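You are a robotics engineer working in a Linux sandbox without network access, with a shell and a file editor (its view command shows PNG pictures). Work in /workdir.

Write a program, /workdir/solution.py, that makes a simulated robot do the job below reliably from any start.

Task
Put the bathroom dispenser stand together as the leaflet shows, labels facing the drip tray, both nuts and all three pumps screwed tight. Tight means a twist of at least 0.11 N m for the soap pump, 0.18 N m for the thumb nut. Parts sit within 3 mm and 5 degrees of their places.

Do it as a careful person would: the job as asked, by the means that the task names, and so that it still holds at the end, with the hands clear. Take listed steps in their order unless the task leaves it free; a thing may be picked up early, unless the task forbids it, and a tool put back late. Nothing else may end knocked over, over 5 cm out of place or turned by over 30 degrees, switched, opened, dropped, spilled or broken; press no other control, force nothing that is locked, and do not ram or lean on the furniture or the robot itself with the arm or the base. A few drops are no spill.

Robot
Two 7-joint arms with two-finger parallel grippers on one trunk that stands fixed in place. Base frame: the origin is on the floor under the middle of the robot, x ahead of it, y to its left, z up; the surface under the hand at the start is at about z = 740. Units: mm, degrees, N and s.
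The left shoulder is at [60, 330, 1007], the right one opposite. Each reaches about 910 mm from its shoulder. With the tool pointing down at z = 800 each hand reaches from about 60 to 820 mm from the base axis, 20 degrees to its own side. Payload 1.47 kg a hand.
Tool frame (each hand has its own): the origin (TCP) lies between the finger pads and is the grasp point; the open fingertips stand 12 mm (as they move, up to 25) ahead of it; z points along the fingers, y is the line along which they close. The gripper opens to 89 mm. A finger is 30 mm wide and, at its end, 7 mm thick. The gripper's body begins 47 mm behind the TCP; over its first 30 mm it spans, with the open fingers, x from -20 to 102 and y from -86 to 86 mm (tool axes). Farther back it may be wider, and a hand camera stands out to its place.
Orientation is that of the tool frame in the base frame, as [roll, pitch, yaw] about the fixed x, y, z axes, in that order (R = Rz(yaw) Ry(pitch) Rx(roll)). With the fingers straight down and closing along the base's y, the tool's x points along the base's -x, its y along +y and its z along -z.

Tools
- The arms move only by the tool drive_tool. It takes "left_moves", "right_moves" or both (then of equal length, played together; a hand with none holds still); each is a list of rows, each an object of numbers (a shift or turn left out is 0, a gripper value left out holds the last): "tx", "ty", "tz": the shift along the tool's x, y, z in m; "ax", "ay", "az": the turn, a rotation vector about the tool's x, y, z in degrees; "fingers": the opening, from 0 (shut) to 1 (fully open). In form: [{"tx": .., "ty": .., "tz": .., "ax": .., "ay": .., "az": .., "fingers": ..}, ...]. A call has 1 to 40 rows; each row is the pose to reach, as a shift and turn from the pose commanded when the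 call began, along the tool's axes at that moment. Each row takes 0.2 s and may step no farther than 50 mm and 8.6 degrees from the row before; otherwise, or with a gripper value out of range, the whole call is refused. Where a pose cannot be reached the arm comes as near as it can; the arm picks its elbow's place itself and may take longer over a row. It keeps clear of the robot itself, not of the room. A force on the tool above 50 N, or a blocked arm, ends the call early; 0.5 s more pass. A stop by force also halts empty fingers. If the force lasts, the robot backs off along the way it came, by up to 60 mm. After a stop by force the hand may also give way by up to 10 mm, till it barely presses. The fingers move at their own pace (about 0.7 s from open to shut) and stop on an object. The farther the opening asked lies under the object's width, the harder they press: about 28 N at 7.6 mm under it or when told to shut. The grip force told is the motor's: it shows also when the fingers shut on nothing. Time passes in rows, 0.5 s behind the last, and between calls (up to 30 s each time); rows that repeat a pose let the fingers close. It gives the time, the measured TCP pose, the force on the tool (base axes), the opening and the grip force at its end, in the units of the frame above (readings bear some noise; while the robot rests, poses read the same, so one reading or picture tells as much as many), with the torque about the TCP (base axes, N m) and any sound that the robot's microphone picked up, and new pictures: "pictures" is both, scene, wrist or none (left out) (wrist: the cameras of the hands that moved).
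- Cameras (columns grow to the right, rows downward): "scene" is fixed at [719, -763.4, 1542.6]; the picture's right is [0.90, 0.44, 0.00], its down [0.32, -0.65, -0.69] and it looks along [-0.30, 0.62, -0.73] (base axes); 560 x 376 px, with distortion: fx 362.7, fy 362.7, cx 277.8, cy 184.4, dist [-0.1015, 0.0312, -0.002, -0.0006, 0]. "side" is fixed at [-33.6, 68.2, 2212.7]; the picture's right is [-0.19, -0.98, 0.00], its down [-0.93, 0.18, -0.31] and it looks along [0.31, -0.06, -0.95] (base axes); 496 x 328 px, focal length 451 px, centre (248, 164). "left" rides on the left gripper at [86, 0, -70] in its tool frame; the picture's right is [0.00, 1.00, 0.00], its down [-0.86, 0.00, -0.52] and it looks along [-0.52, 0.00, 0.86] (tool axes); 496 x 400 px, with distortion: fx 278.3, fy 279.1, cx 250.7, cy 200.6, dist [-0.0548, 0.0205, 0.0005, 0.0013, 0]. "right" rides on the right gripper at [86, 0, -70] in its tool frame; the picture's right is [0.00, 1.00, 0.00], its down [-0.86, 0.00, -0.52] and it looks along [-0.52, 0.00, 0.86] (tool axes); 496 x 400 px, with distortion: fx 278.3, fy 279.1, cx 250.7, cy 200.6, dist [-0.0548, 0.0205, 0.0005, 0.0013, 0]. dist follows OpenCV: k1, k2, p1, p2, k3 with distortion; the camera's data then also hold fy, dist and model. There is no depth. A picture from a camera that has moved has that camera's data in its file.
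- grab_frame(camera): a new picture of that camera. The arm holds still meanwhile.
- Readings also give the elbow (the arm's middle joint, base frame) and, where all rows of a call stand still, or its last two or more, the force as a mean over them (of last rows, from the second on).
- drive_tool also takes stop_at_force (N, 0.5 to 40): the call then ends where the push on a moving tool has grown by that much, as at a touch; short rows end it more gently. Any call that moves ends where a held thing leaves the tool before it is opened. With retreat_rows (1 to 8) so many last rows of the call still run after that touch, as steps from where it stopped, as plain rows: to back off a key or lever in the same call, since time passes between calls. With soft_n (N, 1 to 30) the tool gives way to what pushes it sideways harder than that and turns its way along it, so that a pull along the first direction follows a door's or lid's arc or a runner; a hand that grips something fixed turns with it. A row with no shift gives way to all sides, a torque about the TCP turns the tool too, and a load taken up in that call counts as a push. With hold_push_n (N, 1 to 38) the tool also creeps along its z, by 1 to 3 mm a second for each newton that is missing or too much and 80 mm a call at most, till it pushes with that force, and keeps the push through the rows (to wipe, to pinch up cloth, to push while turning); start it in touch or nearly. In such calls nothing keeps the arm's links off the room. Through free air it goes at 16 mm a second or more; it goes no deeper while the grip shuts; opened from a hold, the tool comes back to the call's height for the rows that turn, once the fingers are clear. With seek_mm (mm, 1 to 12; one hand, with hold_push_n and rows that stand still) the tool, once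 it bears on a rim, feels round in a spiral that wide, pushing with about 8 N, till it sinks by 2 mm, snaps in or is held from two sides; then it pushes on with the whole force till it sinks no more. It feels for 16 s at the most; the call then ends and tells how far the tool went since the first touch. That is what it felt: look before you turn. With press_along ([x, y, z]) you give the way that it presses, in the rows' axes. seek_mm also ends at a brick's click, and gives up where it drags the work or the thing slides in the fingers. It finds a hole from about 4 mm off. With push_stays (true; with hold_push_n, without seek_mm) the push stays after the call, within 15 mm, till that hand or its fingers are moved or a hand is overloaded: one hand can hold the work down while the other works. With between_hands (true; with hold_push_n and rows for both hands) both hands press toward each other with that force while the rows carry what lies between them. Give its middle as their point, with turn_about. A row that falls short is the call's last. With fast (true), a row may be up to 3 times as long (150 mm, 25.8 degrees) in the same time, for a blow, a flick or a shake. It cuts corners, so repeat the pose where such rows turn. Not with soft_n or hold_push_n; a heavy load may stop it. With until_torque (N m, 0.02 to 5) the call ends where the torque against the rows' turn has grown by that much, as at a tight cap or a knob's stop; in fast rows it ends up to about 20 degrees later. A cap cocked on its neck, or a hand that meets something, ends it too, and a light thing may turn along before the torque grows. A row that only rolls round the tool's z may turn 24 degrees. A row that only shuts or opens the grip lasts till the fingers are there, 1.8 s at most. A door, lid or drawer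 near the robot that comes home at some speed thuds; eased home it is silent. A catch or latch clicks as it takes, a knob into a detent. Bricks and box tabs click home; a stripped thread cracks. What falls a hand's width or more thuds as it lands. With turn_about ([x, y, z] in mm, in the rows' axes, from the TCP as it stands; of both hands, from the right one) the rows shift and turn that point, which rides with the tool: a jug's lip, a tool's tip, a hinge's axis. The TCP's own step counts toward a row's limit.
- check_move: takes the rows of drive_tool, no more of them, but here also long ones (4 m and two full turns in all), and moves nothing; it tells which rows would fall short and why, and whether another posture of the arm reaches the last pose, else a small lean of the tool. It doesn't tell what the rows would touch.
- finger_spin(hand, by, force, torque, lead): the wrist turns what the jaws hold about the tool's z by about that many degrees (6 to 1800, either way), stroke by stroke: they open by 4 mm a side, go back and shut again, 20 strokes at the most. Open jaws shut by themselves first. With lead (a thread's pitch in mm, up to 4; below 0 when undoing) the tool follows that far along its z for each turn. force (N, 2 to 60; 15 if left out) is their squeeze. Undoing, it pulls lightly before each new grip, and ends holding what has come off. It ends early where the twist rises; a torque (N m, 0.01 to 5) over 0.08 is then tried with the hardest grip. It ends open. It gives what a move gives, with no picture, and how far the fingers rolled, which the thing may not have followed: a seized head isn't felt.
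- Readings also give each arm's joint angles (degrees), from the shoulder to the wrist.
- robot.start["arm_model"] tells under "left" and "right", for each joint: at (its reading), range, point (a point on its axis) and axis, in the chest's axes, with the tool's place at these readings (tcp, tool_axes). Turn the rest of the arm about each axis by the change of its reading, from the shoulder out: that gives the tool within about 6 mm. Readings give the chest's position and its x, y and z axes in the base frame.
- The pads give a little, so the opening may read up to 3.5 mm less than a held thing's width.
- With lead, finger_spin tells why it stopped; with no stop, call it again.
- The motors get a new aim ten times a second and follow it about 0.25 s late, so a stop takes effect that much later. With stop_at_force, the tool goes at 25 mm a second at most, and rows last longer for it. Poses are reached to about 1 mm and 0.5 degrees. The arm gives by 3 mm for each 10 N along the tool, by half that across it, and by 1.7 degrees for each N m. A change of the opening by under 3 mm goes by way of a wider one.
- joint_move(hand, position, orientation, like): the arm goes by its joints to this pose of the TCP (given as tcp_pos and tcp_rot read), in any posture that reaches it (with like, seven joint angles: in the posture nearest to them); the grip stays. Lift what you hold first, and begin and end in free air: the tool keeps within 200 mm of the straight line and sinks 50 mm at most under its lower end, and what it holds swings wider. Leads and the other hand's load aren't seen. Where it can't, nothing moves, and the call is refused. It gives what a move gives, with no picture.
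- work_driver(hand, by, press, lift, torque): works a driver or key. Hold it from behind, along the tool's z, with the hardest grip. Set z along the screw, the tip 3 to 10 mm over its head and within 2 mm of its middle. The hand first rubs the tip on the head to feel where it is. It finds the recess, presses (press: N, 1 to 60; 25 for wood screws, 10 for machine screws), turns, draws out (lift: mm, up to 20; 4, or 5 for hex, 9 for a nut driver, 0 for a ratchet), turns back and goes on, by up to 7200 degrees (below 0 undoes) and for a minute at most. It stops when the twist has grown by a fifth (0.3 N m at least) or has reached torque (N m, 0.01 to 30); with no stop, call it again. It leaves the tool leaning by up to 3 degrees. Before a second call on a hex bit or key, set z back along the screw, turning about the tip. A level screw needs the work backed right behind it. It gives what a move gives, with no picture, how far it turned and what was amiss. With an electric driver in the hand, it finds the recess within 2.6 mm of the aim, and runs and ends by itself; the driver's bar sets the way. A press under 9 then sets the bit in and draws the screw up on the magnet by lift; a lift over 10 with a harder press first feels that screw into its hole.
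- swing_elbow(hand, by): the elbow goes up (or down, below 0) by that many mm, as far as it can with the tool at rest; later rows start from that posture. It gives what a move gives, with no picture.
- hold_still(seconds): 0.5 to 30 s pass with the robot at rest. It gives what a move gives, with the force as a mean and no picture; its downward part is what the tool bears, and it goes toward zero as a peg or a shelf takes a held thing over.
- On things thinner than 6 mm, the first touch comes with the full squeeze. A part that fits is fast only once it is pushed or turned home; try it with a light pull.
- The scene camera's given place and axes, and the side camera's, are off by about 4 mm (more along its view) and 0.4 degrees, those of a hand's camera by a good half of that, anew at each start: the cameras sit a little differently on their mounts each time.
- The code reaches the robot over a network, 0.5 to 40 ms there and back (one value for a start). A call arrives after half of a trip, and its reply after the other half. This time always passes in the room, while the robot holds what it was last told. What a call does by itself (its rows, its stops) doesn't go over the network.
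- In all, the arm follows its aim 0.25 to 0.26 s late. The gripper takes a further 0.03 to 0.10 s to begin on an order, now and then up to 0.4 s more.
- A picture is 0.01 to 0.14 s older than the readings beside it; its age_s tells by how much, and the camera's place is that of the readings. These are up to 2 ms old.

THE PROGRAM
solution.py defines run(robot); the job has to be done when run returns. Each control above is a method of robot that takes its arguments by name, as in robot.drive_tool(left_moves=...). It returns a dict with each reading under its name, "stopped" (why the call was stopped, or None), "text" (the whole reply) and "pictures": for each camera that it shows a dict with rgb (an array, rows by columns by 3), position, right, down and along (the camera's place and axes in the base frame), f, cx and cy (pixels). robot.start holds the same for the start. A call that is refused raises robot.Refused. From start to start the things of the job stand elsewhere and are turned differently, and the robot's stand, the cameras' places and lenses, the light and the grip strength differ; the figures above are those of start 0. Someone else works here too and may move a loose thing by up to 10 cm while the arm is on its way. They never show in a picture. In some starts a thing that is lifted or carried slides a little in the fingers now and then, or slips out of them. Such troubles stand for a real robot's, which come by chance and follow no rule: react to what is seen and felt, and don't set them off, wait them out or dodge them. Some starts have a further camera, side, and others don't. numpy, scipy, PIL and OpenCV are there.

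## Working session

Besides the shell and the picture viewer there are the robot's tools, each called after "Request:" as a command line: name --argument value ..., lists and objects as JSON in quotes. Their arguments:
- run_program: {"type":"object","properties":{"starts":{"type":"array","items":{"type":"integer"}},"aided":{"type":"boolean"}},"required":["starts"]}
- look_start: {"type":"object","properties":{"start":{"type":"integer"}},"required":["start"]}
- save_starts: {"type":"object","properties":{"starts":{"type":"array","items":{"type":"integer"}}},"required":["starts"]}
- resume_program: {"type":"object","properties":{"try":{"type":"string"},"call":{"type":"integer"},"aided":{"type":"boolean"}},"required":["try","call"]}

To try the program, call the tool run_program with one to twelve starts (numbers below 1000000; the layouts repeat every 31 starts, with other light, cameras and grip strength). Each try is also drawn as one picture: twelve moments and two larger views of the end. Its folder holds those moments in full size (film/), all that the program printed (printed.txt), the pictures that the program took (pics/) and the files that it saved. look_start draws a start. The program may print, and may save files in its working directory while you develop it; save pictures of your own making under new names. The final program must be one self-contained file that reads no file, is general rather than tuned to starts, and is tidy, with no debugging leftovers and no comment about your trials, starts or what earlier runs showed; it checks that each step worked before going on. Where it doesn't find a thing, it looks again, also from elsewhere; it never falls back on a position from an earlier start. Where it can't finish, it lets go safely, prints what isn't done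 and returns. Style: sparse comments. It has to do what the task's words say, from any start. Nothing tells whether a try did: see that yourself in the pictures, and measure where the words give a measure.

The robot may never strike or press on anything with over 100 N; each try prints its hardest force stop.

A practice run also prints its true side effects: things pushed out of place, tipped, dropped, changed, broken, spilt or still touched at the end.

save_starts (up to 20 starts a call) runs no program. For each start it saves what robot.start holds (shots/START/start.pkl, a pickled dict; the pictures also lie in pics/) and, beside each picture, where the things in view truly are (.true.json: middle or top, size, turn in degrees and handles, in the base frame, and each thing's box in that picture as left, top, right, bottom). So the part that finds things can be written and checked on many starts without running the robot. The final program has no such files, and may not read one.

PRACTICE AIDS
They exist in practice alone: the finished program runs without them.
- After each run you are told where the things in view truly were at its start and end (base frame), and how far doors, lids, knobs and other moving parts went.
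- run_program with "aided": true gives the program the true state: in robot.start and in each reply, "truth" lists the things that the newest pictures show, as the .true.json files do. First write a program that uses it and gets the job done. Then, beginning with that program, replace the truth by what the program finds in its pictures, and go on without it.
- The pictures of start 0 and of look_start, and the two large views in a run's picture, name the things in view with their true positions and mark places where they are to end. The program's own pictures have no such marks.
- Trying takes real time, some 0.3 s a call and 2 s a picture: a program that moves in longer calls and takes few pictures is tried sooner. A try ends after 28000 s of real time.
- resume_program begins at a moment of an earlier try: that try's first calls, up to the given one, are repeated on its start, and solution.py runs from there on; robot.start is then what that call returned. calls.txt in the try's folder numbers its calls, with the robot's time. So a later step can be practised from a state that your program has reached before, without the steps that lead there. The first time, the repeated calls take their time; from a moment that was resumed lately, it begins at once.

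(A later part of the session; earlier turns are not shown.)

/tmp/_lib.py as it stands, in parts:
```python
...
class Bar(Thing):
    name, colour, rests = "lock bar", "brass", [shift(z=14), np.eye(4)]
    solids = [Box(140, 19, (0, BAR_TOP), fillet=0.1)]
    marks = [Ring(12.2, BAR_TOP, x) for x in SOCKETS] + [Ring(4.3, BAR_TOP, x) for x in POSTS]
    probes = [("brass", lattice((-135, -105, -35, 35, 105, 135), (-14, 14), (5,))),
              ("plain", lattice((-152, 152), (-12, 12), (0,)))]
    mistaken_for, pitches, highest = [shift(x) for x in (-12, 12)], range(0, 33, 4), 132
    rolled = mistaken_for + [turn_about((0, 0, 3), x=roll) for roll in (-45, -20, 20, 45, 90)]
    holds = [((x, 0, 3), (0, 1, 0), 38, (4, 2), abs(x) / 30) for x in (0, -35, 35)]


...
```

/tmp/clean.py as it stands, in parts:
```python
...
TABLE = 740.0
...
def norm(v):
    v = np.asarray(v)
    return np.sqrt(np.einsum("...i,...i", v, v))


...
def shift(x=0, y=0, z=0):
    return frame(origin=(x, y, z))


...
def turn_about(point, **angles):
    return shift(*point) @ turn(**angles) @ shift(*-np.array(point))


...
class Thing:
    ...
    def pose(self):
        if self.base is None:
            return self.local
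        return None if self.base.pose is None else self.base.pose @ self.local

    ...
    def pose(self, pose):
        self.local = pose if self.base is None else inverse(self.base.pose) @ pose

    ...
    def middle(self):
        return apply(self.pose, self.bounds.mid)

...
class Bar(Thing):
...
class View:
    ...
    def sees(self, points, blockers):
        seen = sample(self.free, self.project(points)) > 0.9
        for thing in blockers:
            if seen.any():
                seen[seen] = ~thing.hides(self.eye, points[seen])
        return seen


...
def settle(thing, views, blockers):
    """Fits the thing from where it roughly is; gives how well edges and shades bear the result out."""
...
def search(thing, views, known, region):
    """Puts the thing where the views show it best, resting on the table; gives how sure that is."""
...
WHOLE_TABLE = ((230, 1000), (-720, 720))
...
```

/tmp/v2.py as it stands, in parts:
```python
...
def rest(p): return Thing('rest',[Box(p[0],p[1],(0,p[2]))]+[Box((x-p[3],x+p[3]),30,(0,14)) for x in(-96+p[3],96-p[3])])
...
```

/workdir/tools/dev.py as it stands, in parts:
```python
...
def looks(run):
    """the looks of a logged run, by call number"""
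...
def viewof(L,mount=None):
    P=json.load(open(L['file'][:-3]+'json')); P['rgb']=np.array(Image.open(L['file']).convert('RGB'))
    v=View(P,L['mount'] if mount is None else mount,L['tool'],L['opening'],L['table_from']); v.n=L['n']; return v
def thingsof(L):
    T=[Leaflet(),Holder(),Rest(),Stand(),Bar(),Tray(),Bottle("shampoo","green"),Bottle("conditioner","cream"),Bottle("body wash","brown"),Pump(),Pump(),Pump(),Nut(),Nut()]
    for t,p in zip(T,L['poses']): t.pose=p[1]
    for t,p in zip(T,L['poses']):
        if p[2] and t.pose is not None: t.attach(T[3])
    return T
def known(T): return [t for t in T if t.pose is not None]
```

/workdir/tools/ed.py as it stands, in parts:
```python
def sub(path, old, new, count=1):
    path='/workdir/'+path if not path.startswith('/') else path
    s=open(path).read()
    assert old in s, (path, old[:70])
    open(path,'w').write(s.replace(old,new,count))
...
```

```bash
cd /workdir; cat src/p5_room.py
```

```text
# ---------------------------------------------------------------- room to move
# Hands and arms are clouds of balls: rows of x, y, z and radius.

DOWN = frame(np.diag([-1.0, 1.0, -1.0]))
TRUNK_FRONT, AMPLE, SAG = 150.0, 30.0, 25.0


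def box_balls(box, margin):
    radius = min(box.half.min(), 14)
    centres = box.mid + lattice(*[np.linspace(-s, s, int(np.ceil(1.6 * s / radius)) + 1) for s in box.half - radius])
    return np.c_[centres, np.full(len(centres), radius + margin)]


@functools.cache
def hand_balls(opening):
    tip, y = finger_reach(opening), opening / 2
    finger = np.vstack([box_balls(Box(15, (y, y + 6.5), (tip - 45, tip)), 0),
                        box_balls(Box(9, (y, y + 13), (tip - 45, tip - 12)), 0),
                        box_balls(Box(17, (y, y + 19), (tip - 52, tip - 38)), 2),
                        box_balls(Box(17, (20, 54 + 0.38 * opening), (-75, -40)), 3)])
    body = [Box((-25, 33), 52, (-150, -45)), Box((-56, -33), 18, (-115, -80)),
            Box((77, 112), 13, (-96, -64)), Box((37, 95), 13, (-128, -88))]
    wrist = [(0, 0, -back, 46) for back in (135, 165, 195, 225, 255)]
    return np.vstack([finger, finger * [1, -1, 1, 1], *(box_balls(box, 5) for box in body), wrist])


def placed(poses, points):
    return points[:, :3] @ np.swapaxes(poses[..., :3, :3], -1, -2) + poses[..., None, :3, 3]


def shifted(pose, shifts):
    poses = np.tile(pose, (len(shifts), 1, 1))
    poses[:, :3, 3] += shifts
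    return poses


def gaps(centres, radii, things, table=TABLE, trunk=TRUNK_FRONT, most=AMPLE):
    """How far each ball is from the things, the table and the trunk."""
    radii = np.broadcast_to(radii, centres.shape[:-1]).ravel()
    flat = centres.reshape(-1, 3)
    result = np.minimum(np.minimum(flat[:, 2] - table, flat[:, 0] - trunk) - radii, most)
    for thing in things:
        corners = apply(thing.pose, thing.bounds.corners)
        near = np.flatnonzero(flat[:, 2] - radii < corners[:, 2].max() + most)
        for k in (0, 1):
            near = near[np.abs(flat[near, k] - corners[:, k].mean()) - radii[near] < np.ptp(corners[:, k]) / 2 + most]
        if len(near):
            found = thing.distance(flat[near], radii[near] + most) - radii[near]
            result[near] = np.minimum(result[near], found)
    return result.reshape(centres.shape[:-1])


def hand_gap(poses, opening, things, **limits):
    balls = hand_balls(round(opening))
    return gaps(placed(poses, balls), balls[:, 3], things, **limits).min(-1)


def arm_gap(arm, joints, things):
    links, chain = arm.chain.links(joints), arm.chain
    elbow, wrist = (placed(links[:, k], chain.points[k:k + 1]) for k in (3, 5))
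    parts = np.linspace(0, 1, 8)[:, None]
    centres = elbow + parts * (wrist - elbow)
    return gaps(centres, 58, things, trunk=-np.inf).min(-1)


def strain(joints):
    """How awkward postures are; infinite where they are of no use."""
    bend, twist, pitch, roll = joints[..., 3], np.abs(joints[..., 4]), joints[..., 5], np.abs(joints[..., 6])
    cost = (ramp(bend, 65, 40) + 2 * ramp(twist, 50, 125) + ramp(pitch, 100, 128) + 1.5 * ramp(pitch, 25, 5)
            + ramp(roll, 130, 168) + ramp(joints[..., 0], 50, 75))
    return np.where((twist < 125) & (pitch > -50) & (pitch < 128) & (roll < 168), cost, np.inf)


def way_length(a, b):
    return np.abs(a - b).max(-1) / 100


def slide(arm, joints, pose, way, opening, things, least):
    """The posture at the end of a straight shift of the hand; None where reach or room is lacking."""
    poses = shifted(pose, np.linspace(0, 1, int(norm(way) / 6) + 2)[1:, None] ** 1.5 * way)
    path = arm.chain.solve(poses, joints)
    if not np.isfinite(strain(path)).all() or np.abs(np.diff(np.vstack([joints, path]), axis=0)).max() > 9:
        return None
    if hand_gap(poses, opening, things).min() < least or arm_gap(arm, path, things).min() < 0:
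        return None
    return path[-1]


def climb(arm, joints):
    """Postures that lift the hand in steps of 10 mm: straight up as far as the arm can, then from the shoulder."""
    pose, path = arm.chain.forward(joints[None])[0], [joints]
    step = np.degrees(10 / max(norm((pose[:3, 3] - arm.chain.shoulder)[:2]), 300))
    for posture in arm.chain.solve(shifted(pose, np.arange(10, 500, 10)[:, None] * UP), joints):
        if not np.isfinite(strain(posture)) or np.abs(posture - path[-1]).max() > 9:
            pitch = np.cos(np.radians(path[-1][4])) * (path[-1][5] < 125)
            posture = path[-1] + step * np.array([0, -1, 0, 0, 0, pitch, 0])
        path.append(posture)


def can_climb(arm, joints, opening, things):
    room = hand_gap(arm.chain.forward(climb(arm, joints)[:12]), opening, things)
    return room.min() > min(room[0], 8) - 1


def route(arm, end, things, floor):
    """Postures that lead to this one, as low as there is room, and the room at each."""
    def room(path, sag=0):
        poses = arm.chain.forward(path)
        carried = AMPLE if load is None else gaps(placed(poses, load) - sag * UP, 0, things).min(-1)
        hand = hand_gap(poses, arm.opening if arm.held else arm.asked, things, table=floor)
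        return np.minimum(np.minimum(hand, arm_gap(arm, path, things) + 10), carried)

    load = arm.held and apply(arm.held.local, arm.held.skin(10))
    climbs = [climb(arm, joints) for joints in (arm.posture, end)]
    heights = [arm.chain.forward(path[:1])[0, 2, 3] for path in climbs]
    for height in (0, 840, 880, 920, 960, 1000, 1050, 1120, 1200):
        up, down = (path[:max(0, int(height - z) // 10) + 1] for path, z in zip(climbs, heights))
        across = np.linspace(up[-1], down[-1], int(np.abs(up[-1] - down[-1]).max() / 2) + 2)
        rooms = [room(up), room(across, SAG), room(down)]
        done = np.linspace(0, 8 * np.abs(up[-1] - down[-1]).max(), len(across))
        needed = np.minimum(np.minimum(rooms[0][0] + 0.2 * done, rooms[2][0] + 0.2 * done[::-1]), 22)
        if np.all(rooms[1] > needed - 2) and all(gap.min() > min(gap[0], 8) - 2 for gap in rooms[::2]):
            return np.vstack([up, across, down[::-1]]), np.r_[rooms[0], rooms[1], rooms[2][::-1]]
    return None


def back_off(arm, things):
    """Draws the hand a little toward the open air on its own side if there is room, else back and up."""
    way = 70 * unit((450, 250 * arm.outward, 1100) - arm.pose[:3, 3])
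    room = hand_gap(shifted(arm.pose, np.outer(np.linspace(0, 1, 8), way)), arm.opening, things).min()
    arm.slide(way if room > 10 else 25 * (UP - arm.pose[:3, 2]), stop_at_force=4)


def camera_poses(point, distance, ways):
    """Tool poses that look at the point from these directions, with the point above the fingers in the picture."""
    return np.array([frame(aimed(-way, np.cross(UP, way)), point + distance * way) @ turn(z=roll) @ turn(x=-12)
                     for way in ways for roll in range(0, 360, 90)]) @ inverse(CAMERA)


def directions(*rises):
    return np.vstack([circle(12) * np.cos(rise) + UP * np.sin(rise) for rise in np.radians(rises)])


# ---------------------------------------------------------------- plans for moving a thing

Margins = collections.namedtuple("Margins", "gap room")
ROOMY, NARROW, RELEASE, LIFT = Margins(14, 0.8), Margins(7, -1.5), Margins(8, -1.5), 45 * UP


class Target:
    """Poses at which a thing may be set down, on a base or else on the table.

    Gates are the heights at which the hand lines up on the way down; slack is how high the thing may be let go,
    sink how far it goes down when it is screwed on.
    """

    def __init__(self, poses, base=None, gates=(), slack=4, sink=0, costs=0, from_above=False):
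        self.local, self.base, self.gates, self.slack, self.sink = np.array(poses), base, gates, slack, sink
        self.costs, self.from_above, self.hover = costs + np.zeros(len(poses)), from_above, max((15, *gates)) + 28

    @property
    def poses(self):
        return self.base.pose @ self.local if self.base else self.local

    def holds(self, thing):
        """Whether the thing is there already."""
        if thing.pose is None or self.base.pose is None:
            return False
        pose = min(self.poses, key=lambda pose: norm(rotation_between(pose, thing.pose)))
        off = apply(thing.pose, thing.spine) - apply(pose, thing.spine)
        return norm(off[:, :2]).max() < 5.5 and -2 - self.sink < off[:, 2].min() and off[:, 2].max() < 2


Grasp = collections.namedtuple("Grasp", "pose width cost")
Pick = collections.namedtuple("Pick", "arm grasp approach joints lift margins")
Place = collections.namedtuple("Place", "target index joints retreat")


@functools.cache
def grasps_of(kind):
    """The tool poses, in a thing's frame, that its holds allow. A pump that is seen end-on is hard to judge."""
    thing, result = kind(pose=np.eye(4)), []
    for point, way, width, depths, cost in kind.holds:
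        for rank, depth in enumerate(depths):
            poses = np.array([frame(aimed(np.multiply(way, way[2]) - UP, side * np.cross(UP, way)), point) @ turn(y=lean)
                              @ shift(z=depth - finger_reach(width)) for side in (1, -1) for lean in range(0, 360, 15)])
            centres = [(placed(poses, balls), balls[:, 3])
                       for balls in (hand_balls(round(width + gap)) for gap in (3, ROOMY.gap))]
            free = np.min([(thing.distance(c, 60) - radii).min(1) for c, radii in centres], 0) > 0.5
            sight = unit(placed(poses, CAMERA[None, :3, 3])[:, 0] - point)
            end_on = ramp(np.abs(sight[:, 2]), 0.82, 0.97) * (kind is Pump)
            result += [Grasp(pose, width, cost + 0.6 * rank + more) for pose, more in zip(poses[free], end_on[free])]
    return result


def free_shifts(thing, ways, things, overlap):
    skin, parts = apply(thing.pose, thing.skin(6)), np.linspace(0, 1, 13)[1:, None, None]
    least = np.minimum(gaps(skin, 0, things, table=0), 0) - overlap
    return [way for way in ways if np.all(gaps(skin + parts * way, 0, things, table=0) > least)]


def exits(thing, things):
    """The shifts that draw a thing clear of its neighbours, to where it can be lifted away."""
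    def clear(ways):
        return [way for way in free_shifts(thing, ways, things, 2.5)
                if free_shifts(thing.placed_at(shift(*way) @ thing.pose), [70 * UP], things, 2.5)]

    if isinstance(thing, Pump) and thing.pose[2, 2] > 0.8 and any(
            isinstance(other, Bottle) and other.distance(apply(thing.pose, 15 * UP[None]))[0] < 0 for other in things):
        return [70 * thing.pose[:3, 2]]
    return clear([LIFT]) or clear([110 * way + rise * UP for rise in (30, 8) for way in circle(16)])


def plan_pick(arm, thing, grasp, things, lifts, margins):
    def leads_out(way):
        end = slide(arm, joints[0], pose, way, grasp.width, things, room - 0.3)
        return end is not None and can_climb(arm, end, grasp.width, things)

    pose, opening, room = thing.pose @ grasp.pose, grasp.width + margins.gap, margins.room
    joints = arm.chain.solve(pose)
    if not np.isfinite(strain(joints[0])) or arm_gap(arm, joints, things)[0] < 0:
        return None
    if min(hand_gap(pose, width, things) for width in (opening, grasp.width)) < room:
        return None
    lift = next(filter(leads_out, lifts), None)
    for approach in (-75 * pose[:3, 2], 75 * UP, 75 * unit(UP - pose[:3, 2])) if lift is not None else ():
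        standoff = slide(arm, joints[0], pose, approach, opening, things + [thing], room)
        if standoff is not None and can_climb(arm, standoff, opening, things + [thing]):
            return Pick(arm, grasp, approach, standoff, lift, margins)
    return None


def plan_place(arm, thing, grasp, target, index, things):
    set_down = thing.placed_at(target.poses[index])
    pose, opening = shift(z=target.slack / 2) @ set_down.pose @ grasp.pose, grasp.width + RELEASE.gap
    joints = arm.chain.solve(pose)
    if not np.isfinite(strain(joints[0])) or arm_gap(arm, joints, things)[0] < 0:
        return None
    hover = slide(arm, joints[0], pose, target.hover * UP, grasp.width, things, RELEASE.room)
    for retreat in (-60 * pose[:3, 2], 60 * UP, 60 * unit(UP - pose[:3, 2])) if hover is not None else ():
        clear = slide(arm, joints[0], pose, retreat, opening, things + [set_down], RELEASE.room)
        if clear is not None and can_climb(arm, clear, opening, things + [set_down]):
            gap = hand_gap(shifted(pose, np.linspace(0, 1, 21)[:, None] * retreat), opening, [set_down], table=0)
            if gap.min() > min(gap[0], 1) - 0.3:
                return Place(target, index, hover, retreat)
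    return None


def pose_cost(poses, joints):
    """Favours an easy posture, a hand that points down and a camera that is not under it."""
    lean, camera = np.degrees(np.arccos(np.clip(-poses[..., 2, 2], -1, 1))), poses[..., 2, 0]
    return np.where(lean < 100, strain(joints) + lean / 40 + 2 * ramp(camera, -0.4, -0.9), np.inf)


def pick_options(arms, thing, things, margins):
    """Rows of arm, grasp, posture and cost for the likeliest ways to take a thing."""
    options, grasps = [], grasps_of(type(thing))
    for width in {grasp.width for grasp in grasps}:
        chosen = [grasp for grasp in grasps if grasp.width == width]
        poses = thing.pose @ np.array([grasp.pose for grasp in chosen])
        kept = np.flatnonzero(poses[:, 2, 2] < 0.15)
        kept = kept[hand_gap(poses[kept], width, []) > margins.room]
        room = np.minimum(*(hand_gap(poses[kept], width + gap, things, most=8) for gap in (0, margins.gap)))
        kept, room = kept[room > margins.room], room[room > margins.room]
        for arm in arms if len(kept) else ():
            joints = arm.chain.solve(poses[kept])
            costs = pose_cost(poses[kept], joints) + way_length(joints, arm.joints) + 3 * ramp(room, 4, margins.room)
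            options += [(arm, chosen[i], posture, cost + chosen[i].cost)
                        for i, posture, cost in zip(kept, joints, costs) if np.isfinite(cost)]
    return sorted(options, key=lambda option: option[3])[:4000 // max(1, len(arms))]


def pairings(options, target, things):
    """Pairs of an option's and a target pose's number, the likeliest first."""
    options, rows = options[:max(40, 9000 // len(target.local))], []
    for number, (arm, grasp, joints, cost) in enumerate(options):
        if not target.from_above or grasp.pose[2, 2] < -0.99:
            poses = shift(z=target.slack / 2) @ target.poses @ grasp.pose
            if poses[0, 2, 2] < 0.18 or target.base is None:
                ends = arm.chain.solve(poses)
                costs = cost + target.costs + pose_cost(poses, ends) + way_length(ends, joints)
                rows += [(costs[i], number, i, poses[i], grasp.width) for i in np.flatnonzero(np.isfinite(costs))]
    rows.sort(key=lambda row: row[0])
    for first in range(0, min(len(rows), 1500), 100):
        batch = [(cost, number, i, hand_gap(pose, width + RELEASE.gap, things, most=8))
                 for cost, number, i, pose, width in rows[first:first + 100]]
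        batch.sort(key=lambda row: row[0] + 3 * ramp(row[3], 5, RELEASE.room))
        yield from (row[1:3] for row in batch if row[3] > RELEASE.room)


def plan_move(arms, thing, target, things, margins=ROOMY, accept=lambda pose: True, lifts=None):
    """A pick and a place that bring the thing to the target, or None."""
    lifts = lifts or exits(thing, things)
    if margins is NARROW and not lifts:
        lifts = [way for way in exits(thing, [other for other in things if not other.loose]) if way is LIFT]
    options = pick_options(arms, thing, things, margins) if lifts else []
    pick_for = functools.cache(lambda n: plan_pick(options[n][0], thing, options[n][1], things, lifts, margins))
    rejected = []
    for number, index in pairings(options, target, things):
        spine = apply(target.poses[index], thing.spine)
        pick = all(norm(spine - other).max() > 1 for other in rejected) and pick_for(number)
        place = pick and plan_place(pick.arm, thing, pick.grasp, target, index, things)
        if place and accept(target.poses[index]):
            return pick, place
        rejected += [spine] * bool(place)
        if len(rejected) > 9:
            break
    return None


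def free_spots(thing, things, area, liked, count=60):
    """A target of resting poses on the open table; liked gives a cost for each place."""
    spots = lattice(*(np.arange(low, high, 30) for low, high in area), (TABLE,))
    skin, poses, costs = thing.skin(30), [], []
    for rest, yaw in itertools.product(thing.set_downs, range(0, 360, 30)):
        turned = shifted(turn(z=yaw) @ rest, spots)
        points = placed(turned, skin)
        room = gaps(points, 0, things, table=0, most=60).min(1)
        inside = np.all((points[..., :2] > area[:, 0]) & (points[..., :2] < area[:, 1]), (1, 2))
        cost = np.where(inside & (room > 15), 3 * ramp(room, 60, 15) + liked(spots) - 4 * rest[2, 2], np.inf)
        best = np.argsort(cost)[yaw // 30 % 3:3 * count // (12 * len(thing.set_downs)):3]
        poses += [turned[i] for i in best if np.isfinite(cost[i])]
        costs += [cost[i] for i in best if np.isfinite(cost[i])]
    if not poses:
        raise Trouble(f"there is no room on the table for the {thing.name}")
    return Target(poses, costs=np.array(costs))


# ---------------------------------------------------------------- plans for dragging

UPRIGHT_REACH, FRICTION_RADIUS = 684.0, 120.0


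def fingertip_options(arms, spot, leans, things, least):
    """Rows of cost, arm, tool pose and posture that put the shut fingertips just over this spot, the best first."""
    tools = np.array([spot @ shift(z=10 + lean / 4) @ turn(*lean * way) @ turn(z=yaw) @ DOWN @ shift(z=8 - finger_reach(0))
                      for yaw in range(0, 360, 30) for lean in leans for way in circle(8 if lean else 1)])
    room = np.min([hand_gap(shift(z=height) @ tools, 0, things, most=8) for height in (60, 30, 15, 0)], 0)
    options = [(cost, arm, tool, posture) for arm in arms for joints in [arm.chain.solve(tools)]
               for cost, tool, posture, gap in zip(pose_cost(tools, joints), tools, joints, room)
               if np.isfinite(cost) and gap > least]
    return [option for option in sorted(options, key=lambda option: option[0])[:40]
            if slide(option[1], option[3], option[2], 70 * UP, 0, things, least) is not None]


def can_take(arms, thing, things):
    lifts = exits(thing, things)
    options = pick_options(arms, thing, things, NARROW)[:10] if lifts else ()
    return any(plan_pick(arm, thing, grasp, things, lifts, NARROW) for arm, grasp, *_ in options)


def shoves(arms, cover, thing, things, area):
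    """The shifts that take the cover well off the thing, first those after which the thing can be taken."""
    def shoved(way):
        return cover.placed_at(shift(*way) @ cover.pose)

    def gain(way):
        return np.mean(shoved(way).distance(thing.corners) - cover.distance(thing.corners))

    def has_room(way):
        on_table = np.all(np.abs(shoved(way).middle[:2] - area.mean(1)) < np.ptp(area, axis=1) / 2)
        return on_table and gaps(apply(shoved(way).pose, cover.skin(6)), 0, things, table=0).min() > 12

    ways = [far * way for far in (40, 70, 100) for way in circle(16) if gain(far * way) > 15 and has_room(far * way)]
    ways = sorted(free_shifts(cover, free_shifts(cover, ways, things, 0), [thing], 4), key=gain, reverse=True)[:12]
    return sorted(ways, key=lambda way: not can_take(arms, thing, things + [shoved(way)]))


def plan_nudge(arms, thing, things):
    """Arm, the pose of shut fingers on a thing's top, and a pull that brings it where it can be taken."""
    def room(pull):
        return gaps(skin[skin[:, 2] > thing.middle[2]] + pull, 0, things, table=0).mean() - norm(pull) / 30

    skin, middle = apply(thing.pose, thing.skin(6)), apply(thing.pose, thing.holds[0][0])
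    above = np.r_[middle[:2], TABLE + 300]
    top = above - UP * min(thing.entry(above, -UP[None])[0], above[2] - middle[2])
    options = fingertip_options(arms, shift(*top - 5 * UP), range(0, 50, 10), things, 2)
    pulls = free_shifts(thing, [far * way for far in (12, 30, 60, 130) for way in circle(16)], things, 3.5)
    for pull in sorted(pulls, key=room, reverse=True) if options else ():
        if can_take(arms, thing.placed_at(shift(*pull) @ thing.pose), things):
            for _, arm, tool, joints in options:
                if slide(arm, joints, tool, pull, 0, things, 2) is not None:
                    return arm, tool, pull
    return None


def spare_reach(arms, poses):
    """The reach left to an upright hand at the farthest place where something is screwed on."""
    places = placed(poses, lattice(SOCKETS + POSTS, (ROW,), (0,)))[..., :2]
    return UPRIGHT_REACH - np.min([norm(places - arm.chain.shoulder[:2]) for arm in arms], 0).max(-1)


def dragged(pose, hook, pulls, steps=8):
    """The stand's poses along the way, for each straight pull at this point of it."""
    poses = [np.tile(pose, (len(pulls), 1, 1))]
    for _ in range(steps):
        lever = poses[-1][:, :3, :3] @ hook
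        angles = np.cross(lever, pulls / steps)[:, 2] / (FRICTION_RADIUS ** 2 + hook @ hook)
        moved = about(UP, np.zeros(3), np.degrees(angles)) @ poses[-1]
        moved[:, :3, 3] = poses[-1][:, :3, 3] + lever + pulls / steps - moved[:, :3, :3] @ hook
        poses.append(moved)
    return np.stack(poses, 1)


def plan_drag(arms, stand, things, area):
    """Arm, hooked tool pose, pull, the stand's poses on the way and the loose things that are in it."""
    def clear_of_posts(tool, pull, poses):
        tools = shifted(tool, np.outer(np.linspace(0, 1, len(poses)), pull) + 17 * unit(pull) - 2 * UP)
        balls = placed(np.linalg.inv(poses) @ tools, hand_balls(0))
        return all((post.distance(balls) - hand_balls(0)[:, 3]).min() > 4 for post in stand.solids[5:])

    pulls = lattice(np.arange(-260, 41, 20), np.arange(-280, 281, 20), (0,))
    rim, fixed, options = Box(142, 55, (6, 6.1)).skin(20)[::2], [t for t in things if not t.loose], []
    for socket in SOCKETS:
        hooks = fingertip_options(arms, stand.pose @ shift(socket, ROW, PLATE), (0, 10, 20), fixed + [stand], 1.5)
        poses = dragged(stand.pose, np.array([socket, ROW, 0]), pulls)
        spare, over_edge = spare_reach(arms, poses[:, -1]), area[0, 0] - placed(poses[:, -1], rim)[..., 0].min(1)
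        gain = spare > min(0, spare_reach(arms, stand.pose) + 40)
        for i in np.flatnonzero(gain & (over_edge < 45)) if hooks else ():
            swept = placed(poses[i], rim)
            close = [t for t in things if gaps(swept[1:], 0, [t], table=0).min()
                     < min(25 if isinstance(t, Bottle) else 12, gaps(swept[0], 0, [t], table=0).min() - 1)]
            if all(t.loose for t in close):
                cost = (hooks[0][0] + norm(pulls[i]) / 100 + sum(1 + norm(t.bounds.half) / 40 for t in close)
                        + 2 * ramp(spare[i], 30, 0) + 12 * ramp(spare[i], 0, -120) + 4 * ramp(over_edge[i], 10, 45))
                options.append((cost, hooks, pulls[i], poses[i], close))
    for _, hooks, pull, poses, close in sorted(options, key=lambda option: option[0])[:150]:
        rest = [t for t in things if t not in close]
        for _, arm, tool, joints in hooks:
            ways = (pull + 22 * unit(pull), 70 * UP)
            if clear_of_posts(tool, pull, poses) and all(
                    slide(arm, joints, tool, way, 0, rest, 4) is not None for way in ways):
                return arm, tool, pull, poses, close
    return None
```

```bash
cd /workdir; sed -n 1,30p src/p1_geometry.py; sed -n '/^class Thing/,$p' src/p1_geometry.py; cat src/p4_arm.py | sed -n '/^class Arm/,$p'
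```

```text
"""Assembles the bathroom dispenser stand. Units: mm, degrees, N; poses are 4 x 4 matrices."""
import collections
import contextlib
import copy
import functools
import itertools

import cv2
import numpy as np
from scipy import ndimage
from scipy.spatial.transform import Rotation

TABLE = 740.0
OPEN = 89.0
UP = np.array([0.0, 0.0, 1.0])


class Trouble(Exception):
    """A step did not work."""


# ---------------------------------------------------------------- poses

def norm(v):
    v = np.asarray(v)
    return np.sqrt(np.einsum("...i,...i", v, v))


def unit(v):
    v = np.asarray(v, float)
class Thing:
    """Solids give its bulk, marks its further edges, rests the ways in which it can lie on a table.

    Probes are pairs of a shade and the points that show it; holds are where fingers can take it.
    Fallen on other things, it may lie at one of its pitches, and rolled in one of its ways.
    It moves along with its base, which is a hand or the stand; the stand's riders add to its outline.
    """
    name, colour, solids, marks, probes, holds = "", None, [], [], [], []
    rests, set_downs, mistaken_for, period, loose, sure = [np.eye(4)], [np.eye(4)], [], 180, True, 0.3
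    pitches, rolled, highest, spine, yaw_step, target, hard_to_take = (), [], 0, None, 5, None, False

    def __init__(self, pose=None):
        self.base, self.local, self.riders, self.views, self.lost_at, self.screwed = None, pose, [], [], None, 0
        corners = np.vstack([s.corners for s in self.solids])
        self.bounds = Box(*np.c_[corners.min(0), corners.max(0)])
        self.spine = self.bounds.corners if self.spine is None else self.spine

    @property
    def pose(self):
        if self.base is None:
            return self.local
        return None if self.base.pose is None else self.base.pose @ self.local

    @pose.setter
    def pose(self, pose):
        self.local = pose if self.base is None else inverse(self.base.pose) @ pose

    def attach(self, base):
        if self.fitted:
            self.base.riders.remove(self)
        pose, self.base = self.pose, base
        self.pose = pose
        if self.fitted:
            base.riders.append(self)

    @property
    def fitted(self):
        return isinstance(self.base, Thing)

    @property
    def seated(self):
        return self.target is not None and self.target.holds(self)

    @property
    def flat(self):
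        """Whether it stands the right way up, on the table or on its rest."""
        return any(np.allclose(self.pose[2], (*UP, TABLE + rest[2, 3]), 0, 1e-4) for rest in self.rests)

    def tumbles(self):
        """Ways in which it may lie on other things."""
        for pitch in self.pitches:
            tilted = turn(y=pitch) @ shift(*-self.bounds.mid)
            lowest = apply(tilted, self.skin(10))[:, 2].min()
            yield from (shift(z=height - lowest) @ tilted for height in range(0, self.highest + 1, 6))

    def placed_at(self, pose):
        twin = copy.copy(self)
        twin.pose = pose
        return twin

    def lose(self, where=None):
        if where is not None or self.pose is not None:
            self.lost_at = self.middle if where is None else where
        self.attach(None)
        self.pose, self.views = None, []

    @property
    def middle(self):
        return apply(self.pose, self.bounds.mid)

    @property
    def corners(self):
        return apply(self.pose, np.vstack([s.corners for s in self.solids]))

    def distance(self, points, within=np.inf):
        local = apply(inverse(self.pose), points)
        d = self.bounds.distance(local)
        near = d < within
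        if near.any():
            d[near] = np.min([s.distance(local[near]) for s in self.solids], 0)
        return d

    def entry(self, eye, rays):
        eye, rays = apply(inverse(self.pose), eye), rays @ self.pose[:3, :3] + 1e-9
        enter = self.bounds.entry(eye, rays)
        met = np.isfinite(enter)
        if met.any():
            enter[met] = np.min([s.entry(eye, rays[met]) for s in self.solids], 0)
        return enter

    def hides(self, eye, points):
        return self.entry(eye, points - eye) < 1

    def outline(self, eye, gap):
        pose = self.pose
        rows = np.vstack([part.outline(apply(inverse(pose), eye), gap) for part in self.solids + self.marks])
        rows = np.c_[apply(pose, rows[:, :3]), rows[:, 3:6] @ pose[:3, :3].T, rows[:, 6]]
        return np.vstack([rows] + [rider.outline(eye, gap) for rider in self.riders])

    @classmethod
    @functools.cache
    def skin(cls, gap):
        return np.vstack([s.skin(gap) for s in cls.solids])
class Arm:
    """One arm's readings and moves. Its aim is the pose last commanded."""

    def __init__(self, robot, state, side):
        self.robot, self.state, self.side = robot, state, side
        self.outward = 1 if side == "left" else -1
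        chest = frame(np.transpose(state["chest axes"]), state["chest position"])
        self.chain = Chain(state["arm_model"][side], chest)
        self.mount, self.aim, self.asked, self.held = np.zeros(6), self.pose, self.opening, None

    def reading(self, name):
        return np.array(self.state[f"{self.side}_{name}"], float)

    @property
    def pose(self):
        return frame(Rotation.from_euler("xyz", self.reading("tcp_rot"), degrees=True).as_matrix(),
                     self.reading("tcp_pos"))

    @property
    def joints(self):
        return self.reading("joint angles")

    @property
    def posture(self):
        """The joint angles that the chain gives for the aim."""
        joints = self.chain.solve(self.aim, self.joints, spare=0)[0]
        return joints if np.abs(joints - self.joints).max() < 90 else self.joints

    @property
    def opening(self):
        return float(self.reading("grip_width"))

    @property
    def empty(self):
        return self.opening < 2

    @property
    def wound(self):
        """The last joint's angle, counted clockwise as seen from behind the hand."""
        return self.joints[6] * np.sign(self.chain.axes[6] @ self.chain.tool[:3, 2])

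    def call(self, name, **arguments):
        try:
            reply = getattr(self.robot, name)(**arguments)
        except self.robot.Refused as refusal:
            raise Trouble(f"the {self.side} arm refused {name}: {refusal}") from refusal
        self.state.update(reply)
        return reply

    def look(self, table_from):
        picture = self.call("grab_frame", camera=self.side)["pictures"][self.side]
        return View(picture, self.mount, self.pose, self.opening, table_from)

    def send(self, twists, **options):
        rows = [dict(zip(("tx", "ty", "tz", "ax", "ay", "az"), (twist / np.repeat([1000, 1], 3)).tolist()),
                     fingers=float(np.clip(self.asked / OPEN, 0, 1))) for twist in np.array(twists, float)]
        return self.call("drive_tool", **{f"{self.side}_moves": rows}, **options)["stopped"]

    @property
    def lag(self):
        """How far the hand is from its aim, beyond what the force on it explains."""
        return norm((self.aim - self.pose)[:3, 3]) - 0.3 * norm(self.reading("ft_force"))

    def drive(self, twists, **options):
        """Sends rows of shift and turn from the aim; gives the reason if it was stopped."""
        stopped = self.send(twists, **options)
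        self.aim = self.aim @ shift(*twists[-1][:3]) @ turn(*twists[-1][3:])
        if not stopped and "hold_push_n" not in options and self.lag > 4:
            stopped = self.send([np.zeros(6)])
        if not stopped and "hold_push_n" not in options:
            stopped = FELL_SHORT if self.lag > 15 or norm(rotation_between(self.aim, self.pose)) > 8 else None
        if stopped or "hold_push_n" in options or self.lag > 4:
            self.aim = self.pose
        if self.held and self.empty:
            raise Trouble(f"the {self.held.name} slipped out")
        return stopped

    def follow(self, poses, **options):
        for first in range(0, len(poses), 40):
            steps = [inverse(self.aim) @ pose for pose in poses[first:first + 40]]
            stopped = self.drive([np.r_[step[:3, 3], rotation_between(np.eye(4), step)] for step in steps], **options)
            if stopped:
                return stopped
        return None

    def line(self, goal, step=25, **options):
        far, angle = norm(goal[:3, 3] - self.aim[:3, 3]), norm(rotation_between(self.aim, goal))
        count = int(max(far / step, angle / min(8, step))) + 1
        return self.follow([blend(self.aim, goal, (i + 1) / count) for i in range(count)], **options)

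    def slide(self, way, **options):
        return self.line(shift(*way) @ self.aim, **options)

    def line_up(self, goal, within=0.6, angle=0.4, **options):
        """Corrects what the readings show to be left of the way to the goal. Small moves overshoot."""
        for attempt in range(5):
            offset, askew = (goal - self.pose)[:3, 3], rotation_between(self.pose, goal)
            askew *= norm(askew) > angle and attempt < 2
            if norm(offset * [1, 1, 0.3]) < within and not askew.any():
                break
            offset *= np.interp(norm(offset), (1.5, 3), (0.7, 1))
            stopped = self.line(nudged(self.aim, np.r_[offset, askew]), **options)
            if stopped or norm(self.reading("ft_force")[:2]) > 4:
                return stopped
        return None

    def raise_elbow(self):
        if abs(self.joints[2]) > 35:
            self.call("swing_elbow", hand=self.side, by=300)

    def travel(self, path, room):
        """Drives the tool along the poses that these postures give, slowly where there is little room."""
        poses = self.chain.forward(path)
        turns = Rotation.from_matrix(poses[1:, :3, :3] @ np.swapaxes(poses[:-1, :3, :3], 1, 2)).magnitude()
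        rows = np.max([norm(np.diff(poses[:, :3, 3], axis=0)) / 47, np.degrees(turns) / 8.1,
                       np.abs(np.diff(path, axis=0)).max(1) / 11], 0)
        room = ndimage.minimum_filter1d(np.r_[10, room[1:-1], 10], 7)
        done = np.r_[0, np.cumsum(rows * np.interp(room[1:], (8, 30), (2.2, 1)) + 1e-6)]
        marks = np.linspace(0, done[-1], int(done[-1]) + 2)[1:]
        return self.follow(self.chain.forward(np.transpose([np.interp(marks, done, angles) for angles in path.T])))

    def roll(self, angle, step=23.5, **options):
        count = int(abs(angle) / step) + 1
        return self.drive([(0, 0, 0, 0, 0, angle * (i + 1) / count) for i in range(count)], **options)

    def grip(self, opening):
        self.asked = opening
        self.drive([np.zeros(6)])
        return self.opening

    def jump(self, joints):
        goal = self.chain.forward(joints[None])[0]
        angles = Rotation.from_matrix(goal[:3, :3]).as_euler("xyz", degrees=True)
        stopped = self.call("joint_move", hand=self.side, position=goal[:3, 3].tolist(),
                            orientation=angles.tolist(), like=joints.tolist())["stopped"]
        self.aim = self.pose if stopped else goal
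        return stopped
```

```bash
cd /workdir; cat tools/dev.py; cat tools/off.py; cat src/x_debug.py; cat tools/ed.py; cat tools/lg.sh
```

```text
import sys; sys.path.append("/workdir/tools")
import sys,os,glob,pickle,json,time
import numpy as np, cv2
_src=''.join(open(f).read() for f in sorted(glob.glob('/workdir/src/p[0-9]*.py')))
open('/tmp/_lib.py','w').write(_src)
exec(compile(_src,'/tmp/_lib.py','exec'))
def snapf(d,i): return pickle.load(open(glob.glob(f'{d}/snap_{i:03d}_*.pkl')[0],'rb'))+(glob.glob(f'{d}/snap_{i:03d}_*.pkl')[0].split('_')[-1][:-4],)
def toolpose(L,h): return frame(Rotation.from_euler('xyz',L[h+'_tcp_rot'],degrees=True).as_matrix(),L[h+'_tcp_pos'])
def loadviews(d,idx,mounts=None):
    mounts=mounts if mounts is not None else {}
    out=[]
    for i in idx:
        P,L,c=snapf(d,i); m=mounts.setdefault(c,np.zeros(6))
        v=View(P,m,toolpose(L,c),L[c+'_grip_width']) if c in('left','right') else View(P,m)
        v.cam=c; v.L=L; out.append(v)
    return out
def draw(view,things,s=2,blockers=None,crop=None,mask=False,own=False):
    im=np.clip((view.smooth[...,::-1]/255.)**0.7*280,0,255).astype(np.uint8)
    if mask: im[view.free<.5]=im[view.free<.5]//2+np.array([60,0,0],np.uint8)
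    im=cv2.resize(im,None,fx=s,fy=s,interpolation=cv2.INTER_CUBIC)
    for t in things:
        m=EdgeMatch(t,view,things if blockers is None else blockers,2,own=own)
        for p,q in zip(view.project(m.points),m.support()):
            cv2.circle(im,tuple(np.round(((p+.5)*s-.5)*8).astype(int)),6,(0,int(255*min(1,q*2)),int(255*(1-q))),-1,cv2.LINE_AA,3)
    if crop is not None:
        c=(view.project(crop[0])*s).astype(int); h=crop[1]
        im=cv2.getRectSubPix(im,(2*h,2*crop[-1]),tuple(map(float,c)))
    return im
def montage(ims,cols,out):
    H=max(i.shape[0] for i in ims);W=max(i.shape[1] for i in ims)
    ims=[np.pad(i,((0,H-i.shape[0]),(0,W-i.shape[1]),(0,0))) for i in ims]
    while len(ims)%cols: ims.append(ims[0]*0)
    cv2.imwrite(out,np.vstack([np.hstack(ims[i:i+cols]) for i in range(0,len(ims),cols)]))
np.set_printoptions(suppress=True,linewidth=180,precision=2)
def truths(d):
    out={}
    for f in sorted(glob.glob(d+'/snap_*.pkl')):
        for t in pickle.load(open(f,'rb'))[1].get('truth',[]): out[(t['name'],tuple(np.round(np.array(t['centre'])/15)))]=t
    L=[]
    for t in out.values():
        if not any(u['name']==t['name'] and norm(np.subtract(u['centre'],t['centre']))<6 for u in L): L.append(t)
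    return L
def tpose(t): return upright(*t['centre'][:2],t['yaw'],t['foot_top_z'][0])@shift(y=1 if 'stand' in t['name'] else 0)
from PIL import Image
def looks(run):
    """the looks of a logged run, by call number"""
    d=glob.glob(f'/workdir/runs/{run}')[0]; out={}; f=open(d+'/looks.pkl','rb')
    pics=sorted((p for p in glob.glob(d+'/pics/*.png') if not os.path.basename(p).startswith('000_')),key=lambda p:int(os.path.basename(p).split('_')[0]))
    for p in pics:
        try: L=pickle.load(f)
        except EOFError: break
        assert L['side'] in p
        L['file']=p; out[L['n']]=L
    return out
def viewof(L,mount=None):
    P=json.load(open(L['file'][:-3]+'json')); P['rgb']=np.array(Image.open(L['file']).convert('RGB'))
    v=View(P,L['mount'] if mount is None else mount,L['tool'],L['opening'],L['table_from']); v.n=L['n']; return v
def thingsof(L):
    T=[Leaflet(),Holder(),Rest(),Stand(),Bar(),Tray(),Bottle("shampoo","green"),Bottle("conditioner","cream"),Bottle("body wash","brown"),Pump(),Pump(),Pump(),Nut(),Nut()]
    for t,p in zip(T,L['poses']): t.pose=p[1]
    for t,p in zip(T,L['poses']):
        if p[2] and t.pose is not None: t.attach(T[3])
    return T
def known(T): return [t for t in T if t.pose is not None]
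exec(open('/workdir/tools/dev.py').read())
exec([l for l in open('/workdir/src/x_lab.py') if l.startswith('ARM_MODEL')][0])
def fake_arms():
    st={'chest axes':np.eye(3),'chest position':[0,0,1007],'arm_model':ARM_MODEL}
    for h in('left','right'):
        ch=Chain(ARM_MODEL[h],shift(z=1007)); q=np.array(ARM_MODEL[h]['at']); P=ch.forward(q[None])[0]
        st.update({h+'_tcp_pos':P[:3,3],h+'_tcp_rot':Rotation.from_matrix(P[:3,:3]).as_euler('xyz',degrees=True),h+'_joint angles':q,h+'_grip_width':0,h+'_ft_force':[0,0,0]})
    return [Arm(None,st,h) for h in('right','left')]


# ================================================================ development logging
import resource, pickle, time, traceback, sys
np.set_printoptions(suppress=True,linewidth=200,precision=1)
_LOG=open('log.txt','w'); _D={'n':0,'job':None,'depth':0,'t':0,'truth':[], 'sum':[]}
def _log(*a): print(f"{_D['n']:4d} {_D['t']:6.1f}"+' '*(1+_D['depth']),*a,file=_LOG,flush=True)
_call=Arm.call
def _c(self,name,**k):
    _D['n']+=1
    try: o=_call(self,name,**k)
    except Trouble as e: _D['n']-=1; _log('REFUSED',e); raise
    _D['t']=o.get('time_s',_D['t'])
    if 'truth' in o and name=='grab_frame': _D['truth']=o['truth']
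    if name!='grab_frame':
        rows=k.get(self.side+'_moves',[]); opt={a:b for a,b in k.items() if not a.endswith('_moves') and a not in('position','orientation','like','hand')}
        extra=[l for l in o['text'].split('\n') if l and not l.startswith(('time_s','left_','right_','chest','left joints','right joints','truth'))]
        last=np.array([rows[-1][a]*m for a,m in zip(('tx','ty','tz','ax','ay','az'),[1e3]*3+[1]*3)]) if rows else ''
        _log(f"> {self.side[0]} {name[:5]}{len(rows)} {last} {opt or ''} @{self.pose[:3,3]} q{self.joints.round().astype(int)} F{self.reading('ft_force')} T{self.state[self.side+'_torque']} w{self.opening}",*extra)
    return o
Arm.call=_c
_look=Arm.look
def _l(self,*a):
    v=_look(self,*a); j=_D['job']; v.n=_D['n']; _log('look',self.side,v.eye)
    pickle.dump(dict(n=_D['n'],side=self.side,tool=self.pose,opening=self.opening,table_from=a[0],mount=self.mount.copy(),truth=_D['truth'],
        poses=[(t.name,t.pose,t.fitted) for t in j.things],held=j.held and j.things.index(j.held),lost=[i for i,t in enumerate(j.things) if t.pose is None],stack=[f.name for f in traceback.extract_stack() if f.name not in ('g','_l','_i')][-6:]),open('looks.pkl','ab'))
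    return v
Arm.look=_l
def _desc(t):
    if t.pose is None: return t.name+' None'
    s=f"{t.name} {t.middle} yaw{yaw_of(t.pose):.1f} tilt{angle_between(t.pose[:3,2],UP):.1f}"
    c=[u for u in _D['truth'] if t.name in u['name']]
    if c:
        u=min(c,key=lambda u:norm(u['centre']-t.middle)); s+=f" | true {u['centre']} {u['yaw']} {u['tilt']} err{t.middle-u['centre']}"
    return s
def _show(x):
    if isinstance(x,Thing): return _desc(x)
    if isinstance(x,Pick): return f"pick({x.arm.side} w{x.grasp.width} at{x.grasp.pose[:3,3]} z{x.grasp.pose[:3,2]} lift{x.lift})"
    if isinstance(x,Grasp): return f"grasp({x.pose[:3,3]} z{np.round(x.pose[:3,2],2).tolist()})"
    if isinstance(x,Place): return f"place({x.target.poses[x.index][:3,3]} base={x.target.base and x.target.base.name})"
    if isinstance(x,(bool,np.bool_,int,str)): return str(x)
    if isinstance(x,(float,np.floating)): return f'{x:.2f}'
    return ''
def _wrap(cls,name,enter=True):
    f=getattr(cls,name)
    def g(self,*a,**k):
        if enter: _log(name,*filter(None,map(_show,a)))
        _D['depth']+=1; t0=time.process_time()
        try: r=f(self,*a,**k)
        except Trouble as e: _D['depth']-=1; _log('!!',name,e); raise
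        except Exception: _D['depth']-=1; _log('!! BUG',traceback.format_exc()); print('BUG',name); raise
        _D['depth']-=1; t0=time.process_time()-t0
        _log('=',name,_show(r),*[_show(x) for x in (a[:1] if name!='in_hand' else [self.held]) if isinstance(x,Thing)],(self.held.local-inverse(a[0].pose))[:3,3] if name=='in_hand' else '',f'cpu{t0:.0f}' if t0>2 else ''); return r
    setattr(cls,name,g)
for _n in 'take put screw lower tighten hunt bring install fasten draw_stand_near read_label make_sure get_bearings measure_stand set_aside aim_spout inspect nudge spout_error trim_spout uncover slide_holder turn_loose review recover'.split(): _wrap(Job,_n)
for _n in 'in_hand confirm spot plan_step check_stand'.split(): _wrap(Job,_n,False)
def _wf(name):
    f=globals()[name]
    def g(t,*a,**k):
        r=f(t,*a,**k); _D[name]=r
        if sys._getframe(1).f_code.co_name in('confirm','in_seat','make_sure','review','put','measure_stand','aim_spout'): _log('   ',name,_show(r),_desc(t) if name in('fit','best_fit','settle_upright') else '')
        return r
    globals()[name]=g
for _n in 'best_fit fit support settle_upright evidence in_seat'.split(): _wf(_n)
def _timed(name):
    f=getattr(Job,name)
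    def g(self,*a):
        n,t=_D['n'],_D['t']
        try: return f(self,*a)
        finally:
            if _D['n']>n: _D['sum'].append(f"{name[0]}{n}:{_D['t']-t:.0f}")
            if name=='get_bearings':
                for x in self.things: _log('known',_desc(x))
                _log('mounts',[np.round(r.mount,2).tolist() for r in self.arms],self.area.tolist())
    setattr(Job,name,g)
for _n in 'get_bearings draw_stand_near install fasten recover'.split(): _timed(_n)
_init=Job.__init__
def _ii(self,r): _init(self,r); _D['job']=self
Job.__init__=_ii
_run=run
def run(robot):
    t0=time.process_time()
    try: _run(robot)
    except Exception: traceback.print_exc(limit=-4); _log(traceback.format_exc())
    print(' '.join(_D['sum']),f"t{_D['t']:.0f} cpu{time.process_time()-t0:.0f} mem{resource.getrusage(0).ru_maxrss//1000}")
def sub(path, old, new, count=1):
    path='/workdir/'+path if not path.startswith('/') else path
    s=open(path).read()
    assert old in s, (path, old[:70])
    open(path,'w').write(s.replace(old,new,count))
def between(path, a, b, new):
    path='/workdir/'+path
    s=open(path).read(); i=s.index(a); j=s.index(b,i) if b else len(s)
    open(path,'w').write(s[:i]+new+s[j:])
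p1,p2,p3,p4,p5,p6,p7=['src/'+n+'.py' for n in 'p1_geometry p2_parts p3_fit p4_arm p5_room p6_cell p7_job'.split()]
#!/bin/bash
# lg.sh run from to [grep -v pattern]
awk -v a=$2 -v b=$3 '$1>=a && $1<=b' /workdir/runs/$1*/log.txt | grep -v "known\|${4:-zzzz}" | sed -e 's/  */ /g; s/\[ /[/g; s/ \]/]/g; s/stopped in row \([0-9]*\) ([a-z]* hand): /STOP\1 /; s/; the commanded pose is now the measured one//; s/{.stop_at_force.: /{f/; s/drive/d/; s/ tilt0.0//; s/press_along[^]]*]//; s/-0\.\([] ]\)/0\1/g; s/\([0-9]\)\.\([] ]\)/\1\2/g; s/hold_push_n/hp/; s/until_torque/ut/; s/the force on the tool//' | cut -c1-${W:-210}
```

```bash
cd /workdir; cp -r src old/src_036; cat > /tmp/e.py <<'E'
exec(open('/workdir/tools/ed.py').read())
sub(p2,'''    mistaken_for, pitches, highest = [shift(x) for x in (-12, 12)], range(0, 33, 4), 132
    rolled = mistaken_for + [turn_about((0, 0, 3), x=roll) for roll in (-45, -20, 20, 45, 90)]
    holds = [((x, 0, 3), (0, 1, 0), 38, (4, 2), abs(x) / 30) for x in (0, -35, 35)]
''','''    pitches, highest = range(0, 33, 4), 132
    rolled = [shift(-12), shift(12)] + [turn_about((0, 0, 3), x=roll) for roll in (-45, -20, 20, 45, 90)]
    holds = [((x, 0, 3), (0, 1, 0), 38, (4, 2), abs(x) / 30) for x in (0, -35, 35)]

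    @property
    def mistaken_for(self):
        """On its rest it looks much as it does on the table."""
        rises = [TABLE + rest[2, 3] - self.pose[2, 3] for rest in self.rests]
        return [shift(x, 0, rise) for rise in rises for x in (0, -12, 12) if x or abs(rise) > 1]
''')
E
python3 /tmp/e.py
cat > /tmp/t.py <<'E'
exec(open('/workdir/tools/dev.py').read())
for run in sorted(os.listdir('/workdir/runs')):
    if run[:3] not in('034','035','036'): continue
    Ls=looks(run)
    ns=sorted(Ls)
    # survey
    views=[viewof(Ls[n],np.zeros(6)) for n in ns[:8]]
    T=thingsof(Ls[ns[9]])
    bar=Bar(); sc=search(bar,views,[t for t in T[:2] if t.pose is not None],WHOLE_TABLE)
    tr=[u for n in ns[:8] for u in Ls[n]['truth'] if 'lock bar' in u['name']]
    print(run,'survey',round(sc,2),bar.middle,tr[0]['centre'] if tr else None)
    for n in ns:
        L=Ls[n]
        if L['stack'][-2:]==['carry','look'] or 'carry' in L['stack'][-3:]:
            T=thingsof(L); b=T[4]
            if b.pose is None or b.fitted or L['held'] or not b.flat: continue
            v=viewof(L)
            if v.sees(b.corners,()).mean()<0.2: continue
            u=[u for u in L['truth'] if 'lock bar' in u['name']]
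            z0=b.middle.copy(); s=settle(b,[v],known(T))
            if u and (norm(b.middle-u[0]['centre'])>2.5 or norm(z0-u[0]['centre'])>4): print('   ',n,z0,'->',b.middle,round(s,2),u[0]['centre'], v.sees(b.corners,[t for t in known(T) if t is not b]).mean())
E
export OMP_NUM_THREADS=1 OPENBLAS_NUM_THREADS=1; time python3 /tmp/t.py
```

```text
034_start14 survey 0.7 [671.84 350.05 757.  ] [669.0, 351.0, 757.0]
034_start169 survey 0.64 [668.84 348.74 757.  ] [669.0, 351.0, 757.0]
035_start169 survey 0.58 [669.08 348.8  757.  ] [669.0, 351.0, 757.0]
035_start176 survey 0.68 [752.36 274.47 757.  ] [753.0, 274.0, 757.0]
035_start178 survey 0.62 [618.67 255.19 757.  ] [619.0, 256.0, 757.0]
035_start181 survey 0.74 [606.98 417.56 757.  ] [607.0, 415.0, 757.0]
035_start198 survey 0.62 [729.35 426.43 757.  ] [726.0, 430.0, 757.0]
036_start200 survey 0.5 [671.2  351.93 757.  ] [669.0, 351.0, 757.0]
036_start201 survey 0.49 [644.23 391.54 757.  ] [644.0, 394.0, 757.0]
    60 [650.42 397.99 743.  ] -> [645.28 393.88 757.  ] 0.52 [644.0, 394.0, 757.0] 0.25
    133 [650.42 397.99 743.  ] -> [644.11 394.65 757.  ] 0.5 [644.0, 394.0, 757.0] 0.5
036_start202 survey 0.61 [561.28 219.59 757.  ] [561.0, 221.0, 757.0]
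    231 [559.92 219.05 757.  ] -> [568.45 202.06 757.  ] 0.22 [561.0, 221.0, 757.0] 0.25
036_start204 survey 0.74 [668.75 363.76 757.  ] [668.0, 361.0, 757.0]
036_start205 survey 0.76 [783.08 330.71 757.  ] [782.0, 327.0, 757.0]
real	1m41.512s
user	1m19.566s
sys	0m0.946s
```

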